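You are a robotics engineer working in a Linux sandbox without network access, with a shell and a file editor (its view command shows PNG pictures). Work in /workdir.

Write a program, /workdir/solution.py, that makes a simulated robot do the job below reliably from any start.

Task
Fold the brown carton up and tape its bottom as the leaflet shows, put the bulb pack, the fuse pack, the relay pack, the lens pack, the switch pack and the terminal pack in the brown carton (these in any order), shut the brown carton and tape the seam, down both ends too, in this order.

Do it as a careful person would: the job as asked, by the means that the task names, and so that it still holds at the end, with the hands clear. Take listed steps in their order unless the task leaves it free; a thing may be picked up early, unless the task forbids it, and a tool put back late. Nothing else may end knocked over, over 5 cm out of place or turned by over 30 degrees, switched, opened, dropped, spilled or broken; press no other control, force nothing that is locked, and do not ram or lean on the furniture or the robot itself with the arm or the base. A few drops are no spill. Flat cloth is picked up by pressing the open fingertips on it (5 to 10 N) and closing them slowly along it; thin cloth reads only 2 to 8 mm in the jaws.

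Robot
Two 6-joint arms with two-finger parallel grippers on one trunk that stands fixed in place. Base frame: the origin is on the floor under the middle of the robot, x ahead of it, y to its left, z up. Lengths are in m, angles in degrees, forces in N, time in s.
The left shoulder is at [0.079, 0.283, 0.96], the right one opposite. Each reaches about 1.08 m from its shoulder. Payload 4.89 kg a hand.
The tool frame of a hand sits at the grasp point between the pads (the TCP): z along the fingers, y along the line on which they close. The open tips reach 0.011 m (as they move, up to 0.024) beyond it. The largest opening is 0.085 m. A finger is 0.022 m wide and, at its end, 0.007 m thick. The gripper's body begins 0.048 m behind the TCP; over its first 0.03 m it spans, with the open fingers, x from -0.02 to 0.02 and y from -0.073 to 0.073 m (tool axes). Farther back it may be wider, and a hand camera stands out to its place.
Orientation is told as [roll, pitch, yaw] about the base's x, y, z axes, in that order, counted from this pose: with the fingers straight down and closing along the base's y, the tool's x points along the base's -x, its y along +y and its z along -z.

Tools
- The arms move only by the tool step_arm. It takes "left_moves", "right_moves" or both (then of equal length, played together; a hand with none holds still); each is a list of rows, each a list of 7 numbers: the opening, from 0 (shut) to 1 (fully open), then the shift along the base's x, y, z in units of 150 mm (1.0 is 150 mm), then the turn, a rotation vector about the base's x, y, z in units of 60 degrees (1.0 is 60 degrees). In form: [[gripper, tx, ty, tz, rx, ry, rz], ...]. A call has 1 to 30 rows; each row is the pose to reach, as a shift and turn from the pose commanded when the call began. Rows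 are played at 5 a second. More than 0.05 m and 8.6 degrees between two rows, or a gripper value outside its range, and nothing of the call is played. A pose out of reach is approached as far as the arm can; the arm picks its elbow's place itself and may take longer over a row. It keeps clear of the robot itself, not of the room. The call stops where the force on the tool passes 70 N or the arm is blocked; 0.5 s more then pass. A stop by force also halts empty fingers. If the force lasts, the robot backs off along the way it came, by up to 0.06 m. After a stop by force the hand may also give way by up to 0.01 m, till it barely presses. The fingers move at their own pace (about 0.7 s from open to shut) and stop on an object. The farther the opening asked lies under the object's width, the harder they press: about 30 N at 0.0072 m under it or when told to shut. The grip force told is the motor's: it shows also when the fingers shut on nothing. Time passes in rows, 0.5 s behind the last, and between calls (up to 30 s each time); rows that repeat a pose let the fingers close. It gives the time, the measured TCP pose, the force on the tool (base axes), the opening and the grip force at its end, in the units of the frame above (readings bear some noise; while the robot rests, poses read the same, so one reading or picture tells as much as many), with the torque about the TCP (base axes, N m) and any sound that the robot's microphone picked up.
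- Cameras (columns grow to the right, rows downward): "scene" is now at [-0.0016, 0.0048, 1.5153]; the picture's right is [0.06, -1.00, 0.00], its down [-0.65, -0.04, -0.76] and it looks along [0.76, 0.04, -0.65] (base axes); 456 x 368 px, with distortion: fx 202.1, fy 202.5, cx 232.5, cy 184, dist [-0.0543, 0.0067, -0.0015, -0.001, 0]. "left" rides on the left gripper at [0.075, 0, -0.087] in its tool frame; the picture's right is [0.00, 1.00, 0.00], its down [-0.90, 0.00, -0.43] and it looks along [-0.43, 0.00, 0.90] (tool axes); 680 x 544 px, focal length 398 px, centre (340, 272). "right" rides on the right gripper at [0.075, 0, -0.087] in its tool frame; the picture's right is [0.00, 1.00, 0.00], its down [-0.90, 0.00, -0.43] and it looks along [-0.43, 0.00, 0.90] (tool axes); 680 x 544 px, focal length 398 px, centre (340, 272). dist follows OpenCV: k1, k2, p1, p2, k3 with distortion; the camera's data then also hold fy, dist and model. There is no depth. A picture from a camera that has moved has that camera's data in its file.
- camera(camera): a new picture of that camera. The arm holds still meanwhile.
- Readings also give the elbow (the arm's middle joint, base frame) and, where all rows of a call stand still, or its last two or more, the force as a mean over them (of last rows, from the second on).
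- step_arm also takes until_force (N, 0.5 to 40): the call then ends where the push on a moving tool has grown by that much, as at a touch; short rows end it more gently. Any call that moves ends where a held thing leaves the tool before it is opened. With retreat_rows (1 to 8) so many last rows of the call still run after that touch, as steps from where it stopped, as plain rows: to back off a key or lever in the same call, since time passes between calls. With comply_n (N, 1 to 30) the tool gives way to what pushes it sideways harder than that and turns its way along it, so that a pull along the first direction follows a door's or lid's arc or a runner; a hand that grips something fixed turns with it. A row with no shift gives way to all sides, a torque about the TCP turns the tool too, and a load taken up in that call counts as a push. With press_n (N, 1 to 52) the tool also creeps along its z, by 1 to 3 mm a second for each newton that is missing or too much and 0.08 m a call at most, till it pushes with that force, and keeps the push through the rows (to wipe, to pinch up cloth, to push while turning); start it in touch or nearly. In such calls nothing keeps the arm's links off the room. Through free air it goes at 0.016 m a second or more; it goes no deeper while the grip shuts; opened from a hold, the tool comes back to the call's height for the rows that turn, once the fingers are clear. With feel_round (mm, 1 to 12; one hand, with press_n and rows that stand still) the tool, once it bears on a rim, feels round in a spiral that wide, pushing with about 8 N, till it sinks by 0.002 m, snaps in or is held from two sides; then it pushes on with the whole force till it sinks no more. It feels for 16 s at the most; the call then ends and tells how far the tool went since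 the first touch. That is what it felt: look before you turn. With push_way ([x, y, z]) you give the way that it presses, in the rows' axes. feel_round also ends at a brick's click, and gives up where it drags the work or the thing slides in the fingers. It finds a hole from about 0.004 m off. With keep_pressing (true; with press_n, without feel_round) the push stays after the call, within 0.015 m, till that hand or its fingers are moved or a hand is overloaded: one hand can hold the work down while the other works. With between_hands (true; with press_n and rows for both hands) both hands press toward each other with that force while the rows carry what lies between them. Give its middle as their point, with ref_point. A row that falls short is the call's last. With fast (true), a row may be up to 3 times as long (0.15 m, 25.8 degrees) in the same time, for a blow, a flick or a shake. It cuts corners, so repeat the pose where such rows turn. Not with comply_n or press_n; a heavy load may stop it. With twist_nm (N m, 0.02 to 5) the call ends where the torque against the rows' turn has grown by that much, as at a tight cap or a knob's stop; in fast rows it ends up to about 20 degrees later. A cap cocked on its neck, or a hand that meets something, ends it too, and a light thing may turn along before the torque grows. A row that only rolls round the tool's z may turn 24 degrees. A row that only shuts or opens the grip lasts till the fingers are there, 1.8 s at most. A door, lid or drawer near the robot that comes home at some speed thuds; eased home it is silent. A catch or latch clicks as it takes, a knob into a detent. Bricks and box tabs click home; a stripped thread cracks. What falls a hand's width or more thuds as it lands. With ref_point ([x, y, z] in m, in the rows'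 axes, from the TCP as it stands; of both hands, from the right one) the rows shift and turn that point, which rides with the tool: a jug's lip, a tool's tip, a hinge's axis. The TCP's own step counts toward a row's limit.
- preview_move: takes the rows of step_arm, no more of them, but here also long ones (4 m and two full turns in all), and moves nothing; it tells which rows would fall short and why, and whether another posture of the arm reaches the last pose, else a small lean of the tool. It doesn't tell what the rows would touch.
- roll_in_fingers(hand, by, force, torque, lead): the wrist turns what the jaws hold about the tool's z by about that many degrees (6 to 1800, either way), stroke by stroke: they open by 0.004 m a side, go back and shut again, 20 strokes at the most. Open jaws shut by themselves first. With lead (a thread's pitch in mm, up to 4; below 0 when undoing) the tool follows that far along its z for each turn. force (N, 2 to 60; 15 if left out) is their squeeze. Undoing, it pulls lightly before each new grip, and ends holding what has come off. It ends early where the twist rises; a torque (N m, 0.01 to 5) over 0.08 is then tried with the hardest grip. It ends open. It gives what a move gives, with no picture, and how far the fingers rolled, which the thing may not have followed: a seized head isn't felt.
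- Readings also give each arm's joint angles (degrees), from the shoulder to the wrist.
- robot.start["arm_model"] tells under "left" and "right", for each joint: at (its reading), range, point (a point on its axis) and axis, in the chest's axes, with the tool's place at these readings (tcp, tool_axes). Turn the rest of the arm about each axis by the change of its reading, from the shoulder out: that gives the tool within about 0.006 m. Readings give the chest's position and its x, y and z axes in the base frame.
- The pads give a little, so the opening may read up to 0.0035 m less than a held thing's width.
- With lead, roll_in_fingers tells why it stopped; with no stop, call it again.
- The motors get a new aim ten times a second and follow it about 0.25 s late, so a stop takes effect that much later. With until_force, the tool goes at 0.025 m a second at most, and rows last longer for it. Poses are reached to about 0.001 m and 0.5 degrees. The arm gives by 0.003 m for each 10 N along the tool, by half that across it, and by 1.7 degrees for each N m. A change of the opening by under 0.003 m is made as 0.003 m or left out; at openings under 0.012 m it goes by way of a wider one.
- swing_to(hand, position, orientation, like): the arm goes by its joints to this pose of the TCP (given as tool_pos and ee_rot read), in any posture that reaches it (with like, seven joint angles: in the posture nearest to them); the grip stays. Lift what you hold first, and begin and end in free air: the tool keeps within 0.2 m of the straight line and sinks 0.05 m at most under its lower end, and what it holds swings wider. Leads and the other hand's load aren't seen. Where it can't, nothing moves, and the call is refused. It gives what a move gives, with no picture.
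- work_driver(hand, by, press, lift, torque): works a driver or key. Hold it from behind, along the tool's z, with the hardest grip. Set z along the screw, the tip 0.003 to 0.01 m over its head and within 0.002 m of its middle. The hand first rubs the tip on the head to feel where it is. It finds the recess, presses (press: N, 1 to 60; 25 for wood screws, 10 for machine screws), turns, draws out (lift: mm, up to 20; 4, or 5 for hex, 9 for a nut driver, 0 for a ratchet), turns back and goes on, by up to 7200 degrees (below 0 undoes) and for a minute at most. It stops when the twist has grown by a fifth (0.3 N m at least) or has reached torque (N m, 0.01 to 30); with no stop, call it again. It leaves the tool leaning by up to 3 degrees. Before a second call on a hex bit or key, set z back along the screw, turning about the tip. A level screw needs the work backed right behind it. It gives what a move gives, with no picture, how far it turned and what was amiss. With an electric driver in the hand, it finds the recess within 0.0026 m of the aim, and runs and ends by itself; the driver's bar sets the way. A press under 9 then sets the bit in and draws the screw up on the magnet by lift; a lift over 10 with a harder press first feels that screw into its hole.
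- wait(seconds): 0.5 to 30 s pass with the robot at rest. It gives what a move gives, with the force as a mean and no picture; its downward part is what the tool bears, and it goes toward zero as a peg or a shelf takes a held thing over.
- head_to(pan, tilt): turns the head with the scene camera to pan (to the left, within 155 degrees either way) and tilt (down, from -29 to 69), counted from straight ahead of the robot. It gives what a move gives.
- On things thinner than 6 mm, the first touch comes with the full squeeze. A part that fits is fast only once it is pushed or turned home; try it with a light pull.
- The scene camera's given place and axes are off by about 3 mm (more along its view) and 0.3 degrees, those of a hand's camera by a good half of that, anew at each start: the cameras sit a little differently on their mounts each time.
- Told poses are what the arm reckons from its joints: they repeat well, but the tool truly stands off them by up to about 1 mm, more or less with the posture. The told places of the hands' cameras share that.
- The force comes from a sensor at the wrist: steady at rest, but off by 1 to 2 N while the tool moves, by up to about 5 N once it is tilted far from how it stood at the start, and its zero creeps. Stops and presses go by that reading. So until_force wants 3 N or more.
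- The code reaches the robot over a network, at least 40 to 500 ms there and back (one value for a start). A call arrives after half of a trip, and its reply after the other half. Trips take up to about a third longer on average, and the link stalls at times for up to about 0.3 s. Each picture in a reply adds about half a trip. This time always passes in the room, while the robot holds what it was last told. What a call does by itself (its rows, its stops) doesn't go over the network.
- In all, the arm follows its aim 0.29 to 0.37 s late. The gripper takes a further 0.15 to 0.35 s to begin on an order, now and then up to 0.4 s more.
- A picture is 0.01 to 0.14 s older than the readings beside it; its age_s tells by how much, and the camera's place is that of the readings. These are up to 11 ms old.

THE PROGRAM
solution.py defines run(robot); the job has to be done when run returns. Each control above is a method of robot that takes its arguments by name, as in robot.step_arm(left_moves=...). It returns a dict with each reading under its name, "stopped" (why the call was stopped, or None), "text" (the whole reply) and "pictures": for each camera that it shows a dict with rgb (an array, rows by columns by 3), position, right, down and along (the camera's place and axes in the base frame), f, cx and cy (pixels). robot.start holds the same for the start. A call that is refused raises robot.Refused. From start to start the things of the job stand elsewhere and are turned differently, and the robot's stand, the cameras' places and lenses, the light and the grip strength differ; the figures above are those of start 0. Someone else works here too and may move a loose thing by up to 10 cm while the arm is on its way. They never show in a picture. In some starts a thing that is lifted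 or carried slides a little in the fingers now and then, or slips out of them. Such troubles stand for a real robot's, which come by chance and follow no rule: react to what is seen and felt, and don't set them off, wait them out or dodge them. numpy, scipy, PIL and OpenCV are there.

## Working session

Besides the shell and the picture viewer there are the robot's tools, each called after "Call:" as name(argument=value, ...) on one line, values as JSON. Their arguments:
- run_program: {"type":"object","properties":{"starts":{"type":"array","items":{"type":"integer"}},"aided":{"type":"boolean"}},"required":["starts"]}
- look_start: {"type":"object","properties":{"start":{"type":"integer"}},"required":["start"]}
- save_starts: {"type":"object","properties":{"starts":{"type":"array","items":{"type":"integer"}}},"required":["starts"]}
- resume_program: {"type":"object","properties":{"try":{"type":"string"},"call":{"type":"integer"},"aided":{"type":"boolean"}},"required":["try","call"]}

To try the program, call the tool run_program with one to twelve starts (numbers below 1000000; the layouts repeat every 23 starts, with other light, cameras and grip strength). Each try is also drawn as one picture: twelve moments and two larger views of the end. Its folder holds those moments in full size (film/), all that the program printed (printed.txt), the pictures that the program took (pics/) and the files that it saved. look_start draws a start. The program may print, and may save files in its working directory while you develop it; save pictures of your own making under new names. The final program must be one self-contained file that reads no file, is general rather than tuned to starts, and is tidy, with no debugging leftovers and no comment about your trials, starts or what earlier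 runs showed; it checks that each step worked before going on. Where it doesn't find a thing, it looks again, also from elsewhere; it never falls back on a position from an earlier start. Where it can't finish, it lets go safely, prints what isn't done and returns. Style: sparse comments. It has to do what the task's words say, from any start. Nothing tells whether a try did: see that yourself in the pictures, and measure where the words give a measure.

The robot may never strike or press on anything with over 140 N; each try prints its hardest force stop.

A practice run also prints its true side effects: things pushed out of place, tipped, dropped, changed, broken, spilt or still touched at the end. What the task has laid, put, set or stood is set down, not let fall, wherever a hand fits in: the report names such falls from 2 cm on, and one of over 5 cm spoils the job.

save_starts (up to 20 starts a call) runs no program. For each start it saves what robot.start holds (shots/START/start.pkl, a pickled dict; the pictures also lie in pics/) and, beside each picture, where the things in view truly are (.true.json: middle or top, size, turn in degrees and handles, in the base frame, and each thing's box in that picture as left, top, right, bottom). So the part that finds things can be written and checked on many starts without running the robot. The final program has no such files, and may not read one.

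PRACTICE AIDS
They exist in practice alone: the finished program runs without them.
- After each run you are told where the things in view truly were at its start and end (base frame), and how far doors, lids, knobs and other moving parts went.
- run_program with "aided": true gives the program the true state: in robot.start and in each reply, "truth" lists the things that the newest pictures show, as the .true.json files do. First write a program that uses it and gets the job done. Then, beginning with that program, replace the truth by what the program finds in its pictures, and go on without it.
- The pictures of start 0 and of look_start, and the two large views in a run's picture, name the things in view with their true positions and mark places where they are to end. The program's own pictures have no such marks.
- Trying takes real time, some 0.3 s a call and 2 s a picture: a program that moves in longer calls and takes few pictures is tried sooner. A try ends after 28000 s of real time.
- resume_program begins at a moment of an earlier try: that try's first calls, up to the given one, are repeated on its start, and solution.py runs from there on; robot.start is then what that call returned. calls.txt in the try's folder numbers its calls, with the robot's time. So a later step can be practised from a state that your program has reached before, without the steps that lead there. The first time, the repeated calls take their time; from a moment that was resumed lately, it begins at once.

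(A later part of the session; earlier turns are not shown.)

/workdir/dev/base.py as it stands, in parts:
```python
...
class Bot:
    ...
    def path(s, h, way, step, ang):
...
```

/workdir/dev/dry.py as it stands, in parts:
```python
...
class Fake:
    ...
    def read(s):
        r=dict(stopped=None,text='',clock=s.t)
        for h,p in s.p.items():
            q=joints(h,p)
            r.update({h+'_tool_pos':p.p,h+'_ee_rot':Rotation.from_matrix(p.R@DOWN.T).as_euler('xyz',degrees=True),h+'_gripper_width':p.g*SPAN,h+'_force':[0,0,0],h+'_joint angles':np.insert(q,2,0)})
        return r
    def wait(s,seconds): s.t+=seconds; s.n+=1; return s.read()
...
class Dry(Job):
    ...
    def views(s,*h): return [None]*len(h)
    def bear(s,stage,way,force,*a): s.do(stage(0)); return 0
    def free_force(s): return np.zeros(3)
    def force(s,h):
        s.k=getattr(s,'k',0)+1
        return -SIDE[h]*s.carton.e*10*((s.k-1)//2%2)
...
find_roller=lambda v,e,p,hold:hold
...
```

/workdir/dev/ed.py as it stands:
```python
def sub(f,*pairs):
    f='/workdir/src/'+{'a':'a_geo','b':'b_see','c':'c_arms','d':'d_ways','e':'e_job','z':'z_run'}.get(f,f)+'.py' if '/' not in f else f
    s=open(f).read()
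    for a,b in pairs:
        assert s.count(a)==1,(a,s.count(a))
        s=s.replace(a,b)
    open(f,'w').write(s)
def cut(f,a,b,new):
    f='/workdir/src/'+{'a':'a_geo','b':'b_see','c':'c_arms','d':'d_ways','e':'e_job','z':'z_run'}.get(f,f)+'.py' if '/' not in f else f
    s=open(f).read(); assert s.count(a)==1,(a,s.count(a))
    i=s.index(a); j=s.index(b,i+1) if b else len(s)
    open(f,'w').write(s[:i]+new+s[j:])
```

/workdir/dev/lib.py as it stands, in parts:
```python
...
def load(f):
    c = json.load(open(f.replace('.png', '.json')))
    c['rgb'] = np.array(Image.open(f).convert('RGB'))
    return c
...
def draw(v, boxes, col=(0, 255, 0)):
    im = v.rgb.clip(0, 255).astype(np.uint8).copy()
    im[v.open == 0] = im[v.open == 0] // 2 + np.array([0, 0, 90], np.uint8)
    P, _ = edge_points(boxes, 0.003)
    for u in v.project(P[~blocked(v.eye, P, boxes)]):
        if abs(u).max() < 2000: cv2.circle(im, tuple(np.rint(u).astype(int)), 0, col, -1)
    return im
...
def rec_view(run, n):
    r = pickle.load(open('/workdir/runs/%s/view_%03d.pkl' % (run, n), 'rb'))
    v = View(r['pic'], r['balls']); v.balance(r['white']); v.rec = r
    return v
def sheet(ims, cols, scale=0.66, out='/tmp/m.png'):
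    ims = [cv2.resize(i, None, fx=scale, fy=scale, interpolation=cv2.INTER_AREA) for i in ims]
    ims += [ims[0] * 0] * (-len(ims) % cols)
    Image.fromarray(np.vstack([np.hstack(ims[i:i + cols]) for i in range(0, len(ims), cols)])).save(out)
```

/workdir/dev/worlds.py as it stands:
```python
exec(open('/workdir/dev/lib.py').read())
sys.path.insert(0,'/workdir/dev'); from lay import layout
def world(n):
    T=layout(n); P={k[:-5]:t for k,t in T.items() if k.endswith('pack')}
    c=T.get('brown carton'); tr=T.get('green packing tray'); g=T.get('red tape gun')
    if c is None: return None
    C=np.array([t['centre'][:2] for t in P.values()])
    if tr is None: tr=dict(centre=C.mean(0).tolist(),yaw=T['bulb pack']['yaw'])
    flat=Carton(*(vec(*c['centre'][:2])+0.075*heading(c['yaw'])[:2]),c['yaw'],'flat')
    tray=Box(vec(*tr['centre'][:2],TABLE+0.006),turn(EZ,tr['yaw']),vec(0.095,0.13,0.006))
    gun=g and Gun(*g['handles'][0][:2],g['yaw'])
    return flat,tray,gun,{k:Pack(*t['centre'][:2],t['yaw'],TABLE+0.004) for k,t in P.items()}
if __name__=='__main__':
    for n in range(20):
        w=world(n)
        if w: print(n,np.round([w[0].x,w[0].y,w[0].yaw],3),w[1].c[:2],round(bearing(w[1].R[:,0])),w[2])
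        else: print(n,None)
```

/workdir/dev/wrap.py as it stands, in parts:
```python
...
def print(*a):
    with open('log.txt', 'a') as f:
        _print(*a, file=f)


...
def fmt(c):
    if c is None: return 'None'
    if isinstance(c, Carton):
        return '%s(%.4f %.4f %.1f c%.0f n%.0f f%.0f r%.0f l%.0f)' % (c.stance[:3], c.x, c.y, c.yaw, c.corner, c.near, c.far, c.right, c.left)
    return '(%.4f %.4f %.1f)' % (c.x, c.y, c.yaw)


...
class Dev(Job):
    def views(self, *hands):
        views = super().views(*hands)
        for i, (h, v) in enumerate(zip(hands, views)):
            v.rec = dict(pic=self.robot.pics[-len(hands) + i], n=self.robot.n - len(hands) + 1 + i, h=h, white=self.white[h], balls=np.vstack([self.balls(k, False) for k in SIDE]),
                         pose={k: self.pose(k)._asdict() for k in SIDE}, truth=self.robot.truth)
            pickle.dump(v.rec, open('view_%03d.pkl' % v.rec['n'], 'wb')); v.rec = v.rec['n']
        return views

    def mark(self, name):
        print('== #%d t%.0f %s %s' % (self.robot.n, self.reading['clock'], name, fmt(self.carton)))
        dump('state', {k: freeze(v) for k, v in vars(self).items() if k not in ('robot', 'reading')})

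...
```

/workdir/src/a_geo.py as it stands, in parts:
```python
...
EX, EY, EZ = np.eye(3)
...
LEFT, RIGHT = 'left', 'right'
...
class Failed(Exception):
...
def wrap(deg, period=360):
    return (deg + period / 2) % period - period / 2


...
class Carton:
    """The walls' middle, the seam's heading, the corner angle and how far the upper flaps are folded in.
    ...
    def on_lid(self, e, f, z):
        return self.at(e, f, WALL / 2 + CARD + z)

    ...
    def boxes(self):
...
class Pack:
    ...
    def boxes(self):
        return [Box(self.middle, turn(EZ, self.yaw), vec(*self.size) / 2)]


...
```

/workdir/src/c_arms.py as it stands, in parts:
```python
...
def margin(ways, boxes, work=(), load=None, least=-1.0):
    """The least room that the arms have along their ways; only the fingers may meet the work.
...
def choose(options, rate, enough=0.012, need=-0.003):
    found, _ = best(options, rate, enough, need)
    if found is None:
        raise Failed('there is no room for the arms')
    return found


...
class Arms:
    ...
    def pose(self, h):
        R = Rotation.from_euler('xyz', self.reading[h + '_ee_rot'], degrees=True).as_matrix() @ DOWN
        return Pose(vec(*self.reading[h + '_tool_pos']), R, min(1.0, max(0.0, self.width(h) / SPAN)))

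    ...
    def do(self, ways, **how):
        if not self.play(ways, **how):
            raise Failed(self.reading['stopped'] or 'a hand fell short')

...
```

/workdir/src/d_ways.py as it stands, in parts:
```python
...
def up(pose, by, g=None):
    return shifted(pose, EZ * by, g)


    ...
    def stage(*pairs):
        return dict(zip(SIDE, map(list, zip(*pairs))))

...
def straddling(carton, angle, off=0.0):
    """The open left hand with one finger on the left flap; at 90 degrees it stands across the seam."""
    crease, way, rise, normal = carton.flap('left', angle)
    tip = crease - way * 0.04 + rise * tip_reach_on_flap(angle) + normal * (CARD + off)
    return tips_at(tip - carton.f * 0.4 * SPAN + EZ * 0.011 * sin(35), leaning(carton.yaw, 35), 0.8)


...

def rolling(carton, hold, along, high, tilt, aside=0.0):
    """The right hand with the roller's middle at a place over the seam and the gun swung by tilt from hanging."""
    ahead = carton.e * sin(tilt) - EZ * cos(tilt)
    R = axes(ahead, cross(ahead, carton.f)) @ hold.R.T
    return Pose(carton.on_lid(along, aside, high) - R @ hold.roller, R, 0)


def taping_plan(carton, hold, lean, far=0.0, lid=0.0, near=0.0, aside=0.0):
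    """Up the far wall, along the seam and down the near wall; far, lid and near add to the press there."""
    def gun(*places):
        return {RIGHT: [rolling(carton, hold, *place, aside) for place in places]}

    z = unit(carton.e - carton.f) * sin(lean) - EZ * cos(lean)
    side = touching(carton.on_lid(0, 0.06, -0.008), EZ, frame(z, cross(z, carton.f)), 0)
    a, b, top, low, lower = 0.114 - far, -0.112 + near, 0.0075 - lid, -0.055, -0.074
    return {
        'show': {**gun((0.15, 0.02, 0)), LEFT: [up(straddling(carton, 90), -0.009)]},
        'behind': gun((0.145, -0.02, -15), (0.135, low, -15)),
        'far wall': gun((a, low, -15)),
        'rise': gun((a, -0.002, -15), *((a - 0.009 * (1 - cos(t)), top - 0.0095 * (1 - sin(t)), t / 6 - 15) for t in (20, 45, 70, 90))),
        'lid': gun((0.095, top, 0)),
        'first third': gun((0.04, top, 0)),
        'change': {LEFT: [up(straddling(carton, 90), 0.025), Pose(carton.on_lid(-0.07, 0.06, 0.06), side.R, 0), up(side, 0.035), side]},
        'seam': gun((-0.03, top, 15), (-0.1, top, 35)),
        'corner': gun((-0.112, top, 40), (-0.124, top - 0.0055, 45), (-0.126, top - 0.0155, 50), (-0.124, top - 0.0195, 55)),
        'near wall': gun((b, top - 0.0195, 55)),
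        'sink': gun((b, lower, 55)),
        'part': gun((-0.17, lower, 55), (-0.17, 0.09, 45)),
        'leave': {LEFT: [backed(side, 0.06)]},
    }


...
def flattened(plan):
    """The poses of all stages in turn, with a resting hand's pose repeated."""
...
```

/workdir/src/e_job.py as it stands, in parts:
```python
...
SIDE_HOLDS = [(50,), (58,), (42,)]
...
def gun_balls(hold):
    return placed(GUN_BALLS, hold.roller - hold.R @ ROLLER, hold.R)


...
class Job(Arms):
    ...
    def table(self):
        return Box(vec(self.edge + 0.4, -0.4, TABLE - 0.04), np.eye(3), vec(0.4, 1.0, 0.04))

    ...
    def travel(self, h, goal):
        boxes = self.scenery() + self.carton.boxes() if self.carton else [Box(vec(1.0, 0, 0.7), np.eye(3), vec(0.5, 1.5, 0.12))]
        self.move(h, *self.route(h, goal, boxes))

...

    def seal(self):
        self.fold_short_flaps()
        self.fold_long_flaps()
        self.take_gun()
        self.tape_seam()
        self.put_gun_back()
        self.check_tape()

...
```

Call:
run_program(starts=[1], aided=true)

```text
start 1: the program ran to its end; ended at 355 s after 132 calls; force stops 0; side effects: none; picture: runs/039_start1/film.png
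truly, at the start (base frame, m): brown carton middle [0.765, -0.181, 0.722], turned -111.0 degrees; bulb pack middle [0.681, 0.128, 0.742], turned -82.0 degrees; brown carton inside top [0.726, -0.166, 0.798], turned -111.0 degrees; fuse pack middle [0.691, 0.042, 0.742], turned -87.0 degrees; relay pack middle [0.761, 0.136, 0.742], turned -83.0 degrees; lens pack middle [0.77, 0.051, 0.742], turned -80.0 degrees; switch pack middle [0.84, 0.145, 0.742], turned -86.0 degrees; terminal pack middle [0.85, 0.06, 0.742], turned -84.0 degrees; brown carton back wall middle [0.712, -0.321, 0.731], turned to 178.0 degrees (shut 90.0, open 0.0); brown carton back bottom flap middle [0.632, -0.291, 0.731], turned to 0.0 degrees (shut 90.0, open 0.0); brown carton back top flap middle [0.793, -0.352, 0.731], turned to 0.0 degrees (shut 90.0, open 0.0); brown carton front bottom flap middle [0.685, -0.151, 0.722], turned to 0.0 degrees (shut 90.0, open 0.0); brown carton left wall middle [0.776, -0.153, 0.728], turned to 2.0 degrees (shut 90.0, open 0.0); brown carton left bottom flap middle [0.699, -0.124, 0.728], turned to 0.0 degrees (shut 90.0, open 0.0); brown carton front top flap middle [0.846, -0.212, 0.722], turned to 0.0 degrees (shut 90.0, open 0.0); brown carton left top flap middle [0.853, -0.182, 0.728], turned to 0.0 degrees (shut 90.0, open 0.0)
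truly, at the end (base frame, m): brown carton middle [0.631, -0.229, 0.844], turned -45.0 degrees; bulb pack middle [0.681, 0.128, 0.742], turned -82.0 degrees; brown carton inside top [0.686, -0.175, 0.886], turned -45.0 degrees; fuse pack middle [0.691, 0.042, 0.742], turned -87.0 degrees; relay pack middle [0.761, 0.136, 0.742], turned -83.0 degrees; lens pack middle [0.77, 0.051, 0.742], turned -80.0 degrees; switch pack middle [0.84, 0.145, 0.742], turned -86.0 degrees; terminal pack middle [0.85, 0.06, 0.742], turned -84.0 degrees; brown carton left bottom flap middle [0.638, -0.127, 0.888], turned to 89.9 degrees (shut 90.0, open 0.0); brown carton right bottom flap middle [0.735, -0.224, 0.888], turned to 89.9 degrees (shut 90.0, open 0.0); brown carton front bottom flap middle [0.658, -0.202, 0.892], turned to 90.2 degrees (shut 90.0, open 0.0); brown carton back bottom flap middle [0.714, -0.149, 0.892], turned to 90.0 degrees (shut 90.0, open 0.0); brown carton right wall middle [0.761, -0.251, 0.844], turned to 89.5 degrees (shut 90.0, open 0.0); brown carton left wall middle [0.611, -0.099, 0.844], turned to 89.5 degrees (shut 90.0, open 0.0); brown carton back wall middle [0.741, -0.122, 0.844], turned to 90.5 degrees (shut 90.0, open 0.0); brown carton right top flap middle [0.762, -0.252, 0.762], turned to -1.3 degrees (shut 90.0, open 0.0)
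truly, parts that move: brown carton back wall turns from 90 (shut) to 0 (open) degrees: 178 at the start, 45 to 178 on the way, 90.5 at the end; brown carton back bottom flap turns from 90 (shut) to 0 (open) degrees: 0 at the start, -17.4 to 90.1 on the way, 90 at the end; brown carton back top flap turns from 90 (shut) to 0 (open) degrees: 0 at the start, 0 to 3.9 on the way, 1.5 at the end; brown carton front bottom flap turns from 90 (shut) to 0 (open) degrees: 0 at the start, 0 to 90.3 on the way, 90.2 at the end; brown carton left wall turns from 90 (shut) to 0 (open) degrees: 2 at the start, 2 to 135 on the way, 89.5 at the end; brown carton left bottom flap turns from 90 (shut) to 0 (open) degrees: 0 at the start, -0.2 to 93.1 on the way, 89.9 at the end; brown carton front top flap turns from 90 (shut) to 0 (open) degrees: 0 at the start, 0 to 5.6 on the way, 4.9 at the end; brown carton left top flap turns from 90 (shut) to 0 (open) degrees: 0 at the start, -1.4 to 0 on the way, -1.4 at the end
FAILED #132 Failed('the tape does not lie along the seam and down both ends') ['work:1766', 'seal:1531', 'check_tape:1538']
```

```bash
cd /workdir; cut -c1-170 runs/039_start1/log.txt; cat > dev/sv.py <<'EOF'
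# sv.py run n1 n2 ... : views (or fits, with overlay) on a sheet
exec(open('/workdir/dev/lib.py').read())
import os
run=glob.glob('/workdir/runs/%s*'%sys.argv[1])[0].split('/')[-1]; ims=[]
for n in map(int,sys.argv[2:]):
    for kind in ('fit','stay',None):
        f='/workdir/runs/%s/%s_%03d.pkl'%(run,kind,n)
        if os.path.exists(f):
            F=pickle.load(open(f,'rb')); c=Carton(**F.get('out',F['guess']))
            ims+=[draw(rec_view(run,k),c.boxes()) for k in F['views']]; break
    else: ims.append(rec_view(run,n).rgb.clip(0,255).astype(np.uint8))
cols=1 if len(ims)==1 else 2 if len(ims) in(2,4) else 3
sheet(ims,cols,{1:1,2:.8,3:.62}[cols])
EOF
python3 dev/sv.py 039 132
```

```text
== #5 t12 stand_carton fla(0.7369 -0.2529 -110.6 c90 n0 f0 r0 l0)
   #11 stays q0.87
   #17 stopped in row 14 (left hand): the held thing left the tool; the commanded pose is now the measured one
   #30 see inv(0.6790 -0.1733 -48.0 c32 n0 f0 r0 l0) q0.88 err e0.6 f0.1 yaw-0.0 bbf=-2 fbf=1 lbf=0 ltf=-1 lw=32 rbf=-1
== #30 t86 square_carton inv(0.6790 -0.1733 -48.0 c32 n0 f0 r0 l0)
   #35 stays q0.76
   #46 see inv(0.6854 -0.1804 -47.2 c89 n-0 f0 r0 l-1) q0.86 err e-0.2 f0.7 yaw0.8 bbf=-2 fbf=1 lbf=-0 ltf=-1 lw=90 rbf=0
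== #46 t125 fold_short_flaps inv(0.6854 -0.1804 -47.2 c90 n-0 f0 r0 l-1)
   #52 stays q0.85
   #59 see inv(0.6820 -0.1775 -47.4 c90 n59 f59 r0 l-1) q0.82 err e-1.7 f-0.4 yaw0.6 bbf=-2 fbf=1 lbf=58 ltf=-1 lw=90 rbf=60
== #59 t162 fold_long_flaps inv(0.6820 -0.1775 -47.4 c90 n59 f59 r0 l-1)
   #64 stays q0.71
   #78 see inv(0.6829 -0.1781 -47.0 c90 n90 f90 r90 l90) q0.76 err e-1.1 f0.9 yaw0.0 bbf=86 fbf=90 lbf=90 ltf=-1 lw=90 rbf=90
== #78 t209 take_gun inv(0.6829 -0.1781 -47.0 c90 n90 f90 r90 l90)
   gun (0.7306 -0.6034 27.0) 0.9362960572573008
   gun 0.8535779597633384
== #89 t239 tape_seam inv(0.6829 -0.1781 -47.0 c90 n90 f90 r90 l90)
   hold 0.1936 35.7
   bear -0.0020
   bear 0.0000
   #107 stopped in row 3 (left hand): the held thing left the tool; the commanded pose is now the measured one
   bear -0.0020
== #120 t317 put_gun_back inv(0.6829 -0.1781 -47.0 c90 n90 f90 r90 l90)
   #132 see inv(0.6848 -0.1755 -45.0 c90 n90 f90 r90 l90) q0.88 err e-0.4 f-1.2 yaw-0.0 bbf=90 fbf=90 lbf=90 ltf=-1 lw=90 rbf=90 rtf=-1
   tape [0.0, 1.0, 1.0]
   #132 failed l F[0.3, -0.6, 0.1] w0.0853 r F[-1.1, -1.3, -0.6] w0.0853
== #132 t354 end inv(0.6848 -0.1755 -45.0 c90 n90 f90 r90 l90)
```

View /tmp/m.png

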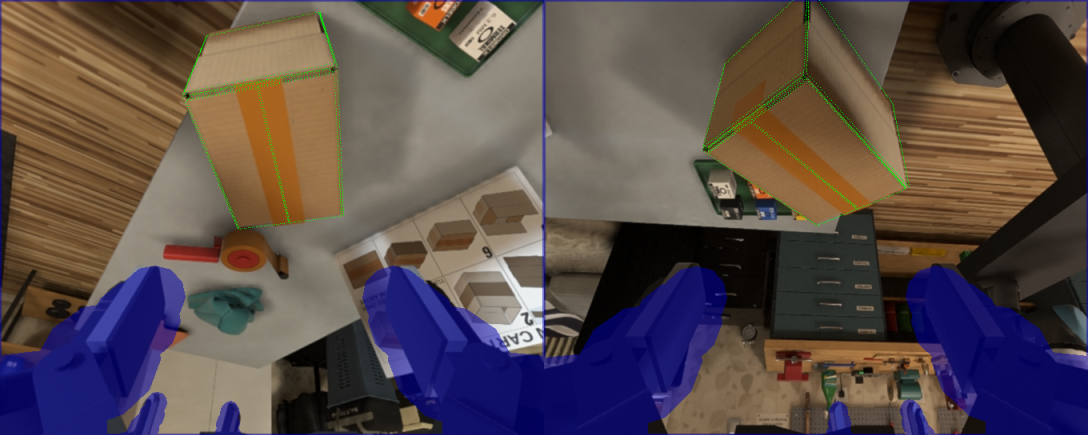

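```bash
cd /workdir; ls -l --time-style=full-iso runs/039_start1/{solution.py,state_005.pkl,state_132.pkl,film.png} solution.py | cut -c30-; sed -n 105,121p runs/039_start1/calls.txt | tr '\n' ';'; for r in 026 027 028; do echo; echo == $r; tail -n 22 runs/${r}_start0/printed.txt | cut -c1-150; done 2>/dev/null | head -70
```

```text
583 1970-01-01 00:00:00.000000000 +0000 runs/039_start1/film.png
209 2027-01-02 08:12:24.223980973 +0000 runs/039_start1/solution.py
186 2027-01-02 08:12:36.417429585 +0000 runs/039_start1/state_005.pkl
349 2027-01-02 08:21:04.361130384 +0000 runs/039_start1/state_132.pkl
209 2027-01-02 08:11:54.228047129 +0000 solution.py
105 272.8 s wait;106 275.8 s step_arm;107 277.7 s step_arm;108 281.5 s step_arm;109 288.2 s step_arm;110 291.8 s step_arm;111 298.2 s step_arm;112 299.4 s wait;113 300.8 s step_arm;114 302.0 s wait;115 303.0 s step_arm;116 304.2 s wait;117 308.2 s step_arm;118 315.0 s step_arm;119 316.0 s step_arm;120 317.3 s step_arm;121 325.4 s step_arm;
== 026
in t206 r [0.5986, 0.0463, 1.0217] F [-2.3, -0.9, -8.6] M [0.34, -0.44, 0.14] w0.0221 
    L [0.9, -0.7, 4.7]
    | ([0.732, -0.187, 0.844], -43.0, 90) bbf=90.3 btf=2.0 bw=91.8 fbf=90.3 ftf=1.4 lbf=90.0 ltf=-0.5 lw=88.2 rbf=90.0 rw=88.2 
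down t208 r [0.5918, 0.0533, 0.9886] F [-3.7, -0.2, -8.7] M [0.43, -0.37, 0.13] w0.0221 
    L [1.4, -1.0, 4.4]
    | ([0.733, -0.187, 0.844], -43.0, 90) bbf=90.3 btf=1.9 bw=91.8 fbf=90.3 ftf=1.4 lbf=90.0 ltf=-0.5 lw=88.2 rbf=90.0 rw=88.2 
down t210 r [0.5912, 0.0532, 0.9692] F [-3.0, -0.6, -8.7] M [0.38, -0.44, 0.13] w0.0221 
    L [1.2, -0.9, 4.4]
    | ([0.733, -0.187, 0.844], -43.0, 90) bbf=90.3 btf=1.9 bw=91.8 fbf=90.3 ftf=1.4 lbf=90.0 ltf=-0.5 lw=88.2 rbf=90.0 rw=88.2 
down t212 r [0.5914, 0.0531, 0.9487] F [-3.0, -0.6, -8.3] M [0.37, -0.42, 0.15] w0.0221 
    L [1.3, -1.1, 4.6]
    | ([0.733, -0.187, 0.844], -43.0, 90) bbf=90.3 btf=1.9 bw=91.8 fbf=90.3 ftf=1.4 lbf=90.0 ltf=-0.5 lw=88.2 rbf=90.0 rw=88.2 
away t214 r [0.5827, 0.0612, 0.9492] F [-2.3, -1.5, -8.8] M [0.3, -0.55, 0.19] w0.0221 
    L [1.6, -1.0, 4.8]
    | ([0.733, -0.187, 0.844], -43.0, 90) bbf=90.3 btf=1.9 bw=91.8 fbf=90.3 ftf=1.4 lbf=90.0 ltf=-0.5 lw=88.2 rbf=90.0 rw=88.2 
away t216 r [0.5543, 0.0894, 0.9492] F [-1.9, -1.1, -8.8] M [0.27, -0.55, 0.16] w0.0221 
    L [1.6, -1.1, 4.4]
    | ([0.733, -0.187, 0.844], -43.0, 90) bbf=90.3 btf=1.9 bw=91.8 fbf=90.3 ftf=1.4 lbf=90.0 ltf=-0.5 lw=88.2 rbf=90.0 rw=88.2 
SHORT ['left hand out of reach, approached as far as the arm can: row 6 (row 6: the arm would meet the other arm; short by 0.008 m and 7.0 degrees)']
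look t218 r [0.5541, 0.0896, 0.9493] F [-1.9, -1.2, -9.2] M [0.29, -0.6, 0.17] w0.0221 ['left hand out of reach, approached as far as the arm can: row
    L [1.1, -0.1, -0.8]
    | ([0.732, -0.187, 0.844], -43.0, 90) bbf=90.3 bw=91.8 fbf=90.3 ftf=1.4 lbf=90.0 ltf=-0.5 lw=88.2 rbf=90.0 rw=88.2 

== 027
down -0.070 t217 r [0.6044, 0.0401, 0.9619] F [-6.3, 3.0, -8.1] M [0.79, -0.08, 0.07] w0.0224 
    L [1.9, -1.5, 15.6]
 t217 r [0.6044, 0.0401, 0.9619] F [-6.3, 3.0, -8.1] M [0.79, -0.08, 0.07] w0.0224 
    L [1.9, -1.5, 15.6]
    | ([0.734, -0.188, 0.844], -43.0, 90) bbf=90.3 btf=2.4 bw=91.8 fbf=90.3 ftf=1.3 lbf=90.0 ltf=-0.5 lw=88.2 rbf=90.0 rw=88.2 
    ([0.643, 0.006, 0.944], -45.0, 90, [[0.583, 0.066, 0.988]])
away t219 r [0.5905, 0.0543, 0.9619] F [-1.9, -1.2, -8.8] M [0.32, -0.54, 0.13] w0.0224 
    L [1.6, -1.1, 15.7]
away t221 r [0.5615, 0.0824, 0.9619] F [-2.2, -1.2, -8.7] M [0.3, -0.55, 0.11] w0.0224 
    L [1.7, -1.4, 15.6]
away t226 r [0.5804, 0.064, 1.1539] F [-2.1, -1.0, -8.9] M [0.33, -0.56, 0.08] w0.0221 ['heard: snap']
    L [1.4, -1.0, 15.8]
    | ([0.734, -0.188, 0.844], -43.0, 90) bbf=90.3 btf=2.4 bw=91.8 fbf=90.2 lbf=90.0 lw=88.2 rbf=90.0 rw=88.2 
    ([0.617, 0.032, 1.129], -45.0, 90, [[0.562, 0.087, 1.184]])
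away t232 r [0.68, -0.3858, 1.254] F [-2.1, -0.7, -8.8] M [0.3, -0.54, 0.04] w0.0221 
    L [1.0, -0.4, 15.9]
    | ([0.734, -0.188, 0.844], -43.0, 90) bbf=90.2 bw=91.8 fbf=90.2 lbf=89.9 lw=88.2 rbf=89.9 rw=88.2 
    ([0.717, -0.417, 1.229], -45.0, 90, [[0.661, -0.363, 1.284]])
look t236 r [0.6804, -0.3857, 1.2538] F [-2.1, -0.8, -8.9] M [0.31, -0.57, 0.06] w0.0221 
    L [2.0, 0.7, 0.1]
    | ([0.734, -0.188, 0.844], -43.0, 90) bbf=90.2 bw=91.8 fbf=90.2 ftf=1.3 lbf=89.9 ltf=-0.5 lw=88.2 
    ([0.717, -0.418, 1.229], -45.0, 90, [[0.662, -0.363, 1.284]])

== 028
away -0.130 t218 r [0.5927, 0.0527, 0.962] F [-2.1, -1.0, -9.0] M [0.29, -0.56, 0.12] w0.0224 
away -0.150 t220 r [0.5787, 0.0671, 0.9618] F [-1.9, -1.2, -9.0] M [0.3, -0.57, 0.15] w0.0224 
away -0.170 t221 r [0.564, 0.0807, 0.9618] F [-2.0, -1.6, -8.5] M [0.31, -0.52, 0.18] w0.0221 
away -0.180 t222 r [0.5569, 0.0877, 0.961] F [-1.9, -1.0, -9.1] M [0.28, -0.54, 0.13] w0.0221 
away -0.190 t223 r [0.5498, 0.0947, 0.9615] F [-2.1, -1.4, -8.6] M [0.32, -0.54, 0.19] w0.0221 
away -0.200 t224 r [0.5423, 0.1012, 0.9613] F [-1.6, -1.2, -8.9] M [0.3, -0.56, 0.16] w0.0221 
away -0.210 t226 r [0.5353, 0.1091, 0.9613] F [-2.1, -1.1, -8.9] M [0.3, -0.58, 0.13] w0.0221 ['heard: snap']
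away -0.220 t227 r [0.5283, 0.1149, 0.961] F [-1.9, -1.3, -8.9] M [0.3, -0.55, 0.16] w0.0221 
away -0.240 t228 r [0.5137, 0.1293, 0.9615] F [-1.7, -1.6, -9.1] M [0.31, -0.57, 0.19] w0.0221 
up -0.040 t230 r [0.5133, 0.1295, 0.9917] F [-2.5, -1.0, -9.0] M [0.31, -0.61, 0.12] w0.0221 
SHORT ['right hand out of reach, approached as far as the arm can: row 3 (row 3: the arm would meet the other arm; short by 0.005 m and 0.0 degrees)']
up -0.010 t231 r [0.5129, 0.1297, 1.0092] F [-2.6, -1.1, -8.8] M [0.28, -0.56, 0.11] w0.0221 ['right hand out of reach, approached as far as the arm c
SHORT ['right hand out of reach, approached as far as the arm can: row 1 (row 1: the arm would meet the other arm; short by 0.007 m and 0.0 degrees)']
up 0.020 t232 r [0.5129, 0.1297, 1.0091] F [-2.3, -1.3, -9.2] M [0.31, -0.6, 0.14] w0.0221 ['right hand out of reach, approached as far as the arm can
SHORT ['right hand out of reach, approached as far as the arm can: row 1 (row 1: the arm would meet the other arm; short by 0.007 m and 0.0 degrees)']
up 0.050 t233 r [0.5129, 0.1296, 1.0091] F [-2.1, -1.2, -9.0] M [0.29, -0.56, 0.12] w0.0221 ['right hand out of reach, approached as far as the arm ca
SHORT ['right hand out of reach, approached as far as the arm can: row 1 (row 1: the arm would meet the other arm; short by 0.008 m and 0.0 degrees)']
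up 0.080 t234 r [0.5129, 0.1297, 1.0091] F [-2.6, -1.2, -9.0] M [0.3, -0.6, 0.11] w0.0221 ['right hand out of reach, approached as far as the arm can:
```

```bash
cd /workdir; python3 - <<'EOF'
exec(open('/workdir/dev/ed.py').read())
sub('d',("lid=0.0, near=0.0, aside=0.0):","lid=0.0, beside=0.0, near=0.0):"),("far, lid and near add to the press there","the last four add to the press at these places"),
("rolling(carton, hold, *place, aside)","rolling(carton, hold, *place)"),
("def rolling(carton, hold, along, high, tilt, aside=0.0):","def rolling(carton, hold, along, high, tilt):"),("carton.on_lid(along, aside, high)","carton.on_lid(along, 0, high)"),
("up(side, 0.035), side]},","up(side, 0.035), up(side, 0.01)]},\n        'beside': {LEFT: [up(side, -beside)]},"),
("""        'show': {**gun((0.15, 0.02, 0)), LEFT: [up(straddling(carton, 90), -0.009)]},""","""        'show': {**gun((0.15, 0.02, 0)), LEFT: [up(straddling(carton, 90), -0.009)]},"""))
cut('e','    def bear(','    def seal','''    def bear(self, h, stage, way, force, free, extra):
        """Finds the extra press in a stage that makes a hand push along way with about that force."""
        for _ in range(8):
            self.do(stage(extra), step=0.003)
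            missing = force + (self.resting_force(h) - free) @ way
            if abs(missing) < 0.15 * force:
                print('   bear %.4f %.1f' % (extra, force - missing))
                return extra
            extra += float(np.clip(missing / 1200, -0.004, 0.004))
        raise Failed('the carton is not felt where it should be')

    def resting_force(self, h):
        self.wait()
        return self.force(h)

    def tape_seam(self):
        carton = self.carton
        lean, = choose(SIDE_HOLDS, lambda o, least: margin(flattened(taping_plan(carton, self.hold, *o)), [self.table()], least=least))

        def plan(**press):
            return taping_plan(carton, self.hold, lean, **press)

        empty, = self.views(LEFT)
        self.travel(RIGHT, plan()['show'][RIGHT][0])
        hold = find_roller(*self.views(LEFT), empty, self.pose(RIGHT), self.hold)
        print('   hold', hold and '%.4f %.1f' % (np.linalg.norm(hold.roller), np.degrees(np.arccos(-hold.R[0, 0]))))
        if not hold:
            raise Failed('the roller of the tape gun was not seen')
        self.hold, self.load[RIGHT] = hold, gun_balls(hold)
        hanging = self.force(RIGHT)
        self.do(plan()['behind'], step=0.02)
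        far = self.bear(RIGHT, lambda x: plan(far=x)['far wall'], -carton.e, 5, self.resting_force(RIGHT), -0.003)
        self.do(plan(far=far)['rise'], step=0.005)
        lid = self.bear(RIGHT, lambda x: plan(lid=x)['lid'], -EZ, 8, hanging, 0.0)
        self.do(plan(lid=lid)['first third'], step=0.005)
        self.do(plan()['change'])
        self.bear(LEFT, lambda x: plan(beside=x)['beside'], -EZ, 16, self.resting_force(LEFT), 0.003)
        self.do(plan(lid=lid)['seam'], step=0.006)
        self.do(plan(lid=lid)['corner'], step=0.004)
        free = self.resting_force(RIGHT)
        near = self.bear(RIGHT, lambda x: plan(lid=lid, near=x)['near wall'], carton.e, 6.5, free, -0.001)
        self.do(plan(near=near)['sink'], step=0.004)
        print('   sunk', (self.resting_force(RIGHT) - free) @ carton.e, self.force(LEFT))
        self.do(plan()['part'], step=0.008)
        self.do(plan()['leave'])

''')
sub('/workdir/dev/dry.py',("def bear(s,stage,way,force,*a)","def bear(s,h,stage,way,force,*a)"),("def free_force(s)","def resting_force(s,h)"))
sub('/workdir/dev/wrap.py',("print('== #%d t%.0f %s %s' % (self.robot.n, self.reading['clock'], name, fmt(self.carton)))","print('== #%d t%.0f %s %s' % (self.robot.n, self.reading['clock'], name, fmt(self.carton)), time.strftime('%H:%M'))"))
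EOF
dev/build tape_seam,put_gun_back,check_tape,turn_over,open_wide,pack_up,seal 039_start1/state_089.pkl
```

```text
1940 lines
```

Call:
resume_program(try="039_start1", call=89, aided=true)

```text
start 1: the program ran to its end; ended at 363 s after 48 calls; force stops 0; side effects: none; picture: runs/040_start1/film.png
truly, at the start (base frame, m): brown carton middle [0.765, -0.181, 0.722], turned -111.0 degrees; bulb pack middle [0.681, 0.128, 0.742], turned -82.0 degrees; brown carton inside top [0.726, -0.166, 0.798], turned -111.0 degrees; fuse pack middle [0.691, 0.042, 0.742], turned -87.0 degrees; relay pack middle [0.761, 0.136, 0.742], turned -83.0 degrees; lens pack middle [0.77, 0.051, 0.742], turned -80.0 degrees; switch pack middle [0.84, 0.145, 0.742], turned -86.0 degrees; terminal pack middle [0.85, 0.06, 0.742], turned -84.0 degrees; brown carton back wall middle [0.712, -0.321, 0.731], turned to 178.0 degrees (shut 90.0, open 0.0); brown carton back bottom flap middle [0.632, -0.291, 0.731], turned to 0.0 degrees (shut 90.0, open 0.0); brown carton back top flap middle [0.793, -0.352, 0.731], turned to 0.0 degrees (shut 90.0, open 0.0); brown carton front bottom flap middle [0.685, -0.151, 0.722], turned to 0.0 degrees (shut 90.0, open 0.0); brown carton left wall middle [0.776, -0.153, 0.728], turned to 2.0 degrees (shut 90.0, open 0.0); brown carton left bottom flap middle [0.699, -0.124, 0.728], turned to 0.0 degrees (shut 90.0, open 0.0); brown carton front top flap middle [0.846, -0.212, 0.722], turned to 0.0 degrees (shut 90.0, open 0.0); brown carton left top flap middle [0.853, -0.182, 0.728], turned to 0.0 degrees (shut 90.0, open 0.0)
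truly, at the end (base frame, m): brown carton middle [0.631, -0.221, 0.844], turned -46.0 degrees; bulb pack middle [0.681, 0.128, 0.742], turned -82.0 degrees; brown carton inside top [0.686, -0.167, 0.886], turned -46.0 degrees; fuse pack middle [0.691, 0.042, 0.742], turned -87.0 degrees; relay pack middle [0.761, 0.136, 0.742], turned -83.0 degrees; lens pack middle [0.77, 0.051, 0.742], turned -80.0 degrees; switch pack middle [0.84, 0.145, 0.742], turned -86.0 degrees; terminal pack middle [0.85, 0.06, 0.742], turned -84.0 degrees; brown carton left bottom flap middle [0.638, -0.119, 0.888], turned to 89.7 degrees (shut 90.0, open 0.0); brown carton right bottom flap middle [0.734, -0.216, 0.888], turned to 89.7 degrees (shut 90.0, open 0.0); brown carton front bottom flap middle [0.658, -0.194, 0.892], turned to 90.0 degrees (shut 90.0, open 0.0); brown carton back bottom flap middle [0.714, -0.141, 0.892], turned to 90.0 degrees (shut 90.0, open 0.0); brown carton left wall middle [0.612, -0.091, 0.844], turned to 89.5 degrees (shut 90.0, open 0.0); brown carton right wall middle [0.761, -0.244, 0.844], turned to 89.5 degrees (shut 90.0, open 0.0); brown carton back wall middle [0.742, -0.114, 0.844], turned to 90.5 degrees (shut 90.0, open 0.0); brown carton right top flap middle [0.761, -0.245, 0.762], turned to -1.3 degrees (shut 90.0, open 0.0)
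truly, parts that move: brown carton back wall turns from 90 (shut) to 0 (open) degrees: 178 at the start, 45 to 178 on the way, 90.5 at the end; brown carton back bottom flap turns from 90 (shut) to 0 (open) degrees: 0 at the start, -17.4 to 90.2 on the way, 90 at the end; brown carton back top flap turns from 90 (shut) to 0 (open) degrees: 0 at the start, 0 to 3.9 on the way, 1.7 at the end; brown carton front bottom flap turns from 90 (shut) to 0 (open) degrees: 0 at the start, 0 to 90.3 on the way, 90 at the end; brown carton left wall turns from 90 (shut) to 0 (open) degrees: 2 at the start, 2 to 135 on the way, 89.5 at the end; brown carton left bottom flap turns from 90 (shut) to 0 (open) degrees: 0 at the start, -0.2 to 93.1 on the way, 89.7 at the end; brown carton front top flap turns from 90 (shut) to 0 (open) degrees: 0 at the start, 0 to 5.6 on the way, 1.2 at the end; brown carton left top flap turns from 90 (shut) to 0 (open) degrees: 0 at the start, -1.5 to 0 on the way, -1.4 at the end
FAILED #137 Failed('the tape does not lie along the seam and down both ends') ['check_tape:1541']
```

```bash
cd /workdir; cut -c1-150 runs/040_start1/log.txt | grep -v "stays q0.[5-9]"
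```

```text
== #89 t239 tape_seam inv(0.6829 -0.1781 -47.0 c90 n90 f90 r90 l90) 09:07
   hold 0.1936 35.7
   bear -0.0030 4.4
   bear 0.0013 8.7
   #106 stopped in row 3 (left hand): the held thing left the tool; the commanded pose is now the measured one
   bear 0.0070 16.7
   bear 0.0001 6.4
   sunk -5.365882753692121 [ 0.5 -1.6 17.6]
== #125 t324 put_gun_back inv(0.6829 -0.1781 -47.0 c90 n90 f90 r90 l90) 09:11
   #137 see inv(0.6850 -0.1672 -45.1 c90 n90 f90 r90 l90) q0.89 err e-1.3 f-0.8 yaw0.9 bbf=90 btf=2 fbf=90 ftf=1 lbf=90 ltf=-1 lw=90 rbf=90 rtf=-1
   tape [1.0, 1.0, 0.0]
   #137 failed l F[0.3, -0.8, 0.1] w0.0848 r F[-1.1, -1.6, -0.4] w0.0853
== #137 t362 end inv(0.6850 -0.1672 -45.1 c90 n90 f90 r90 l90) 09:12
```

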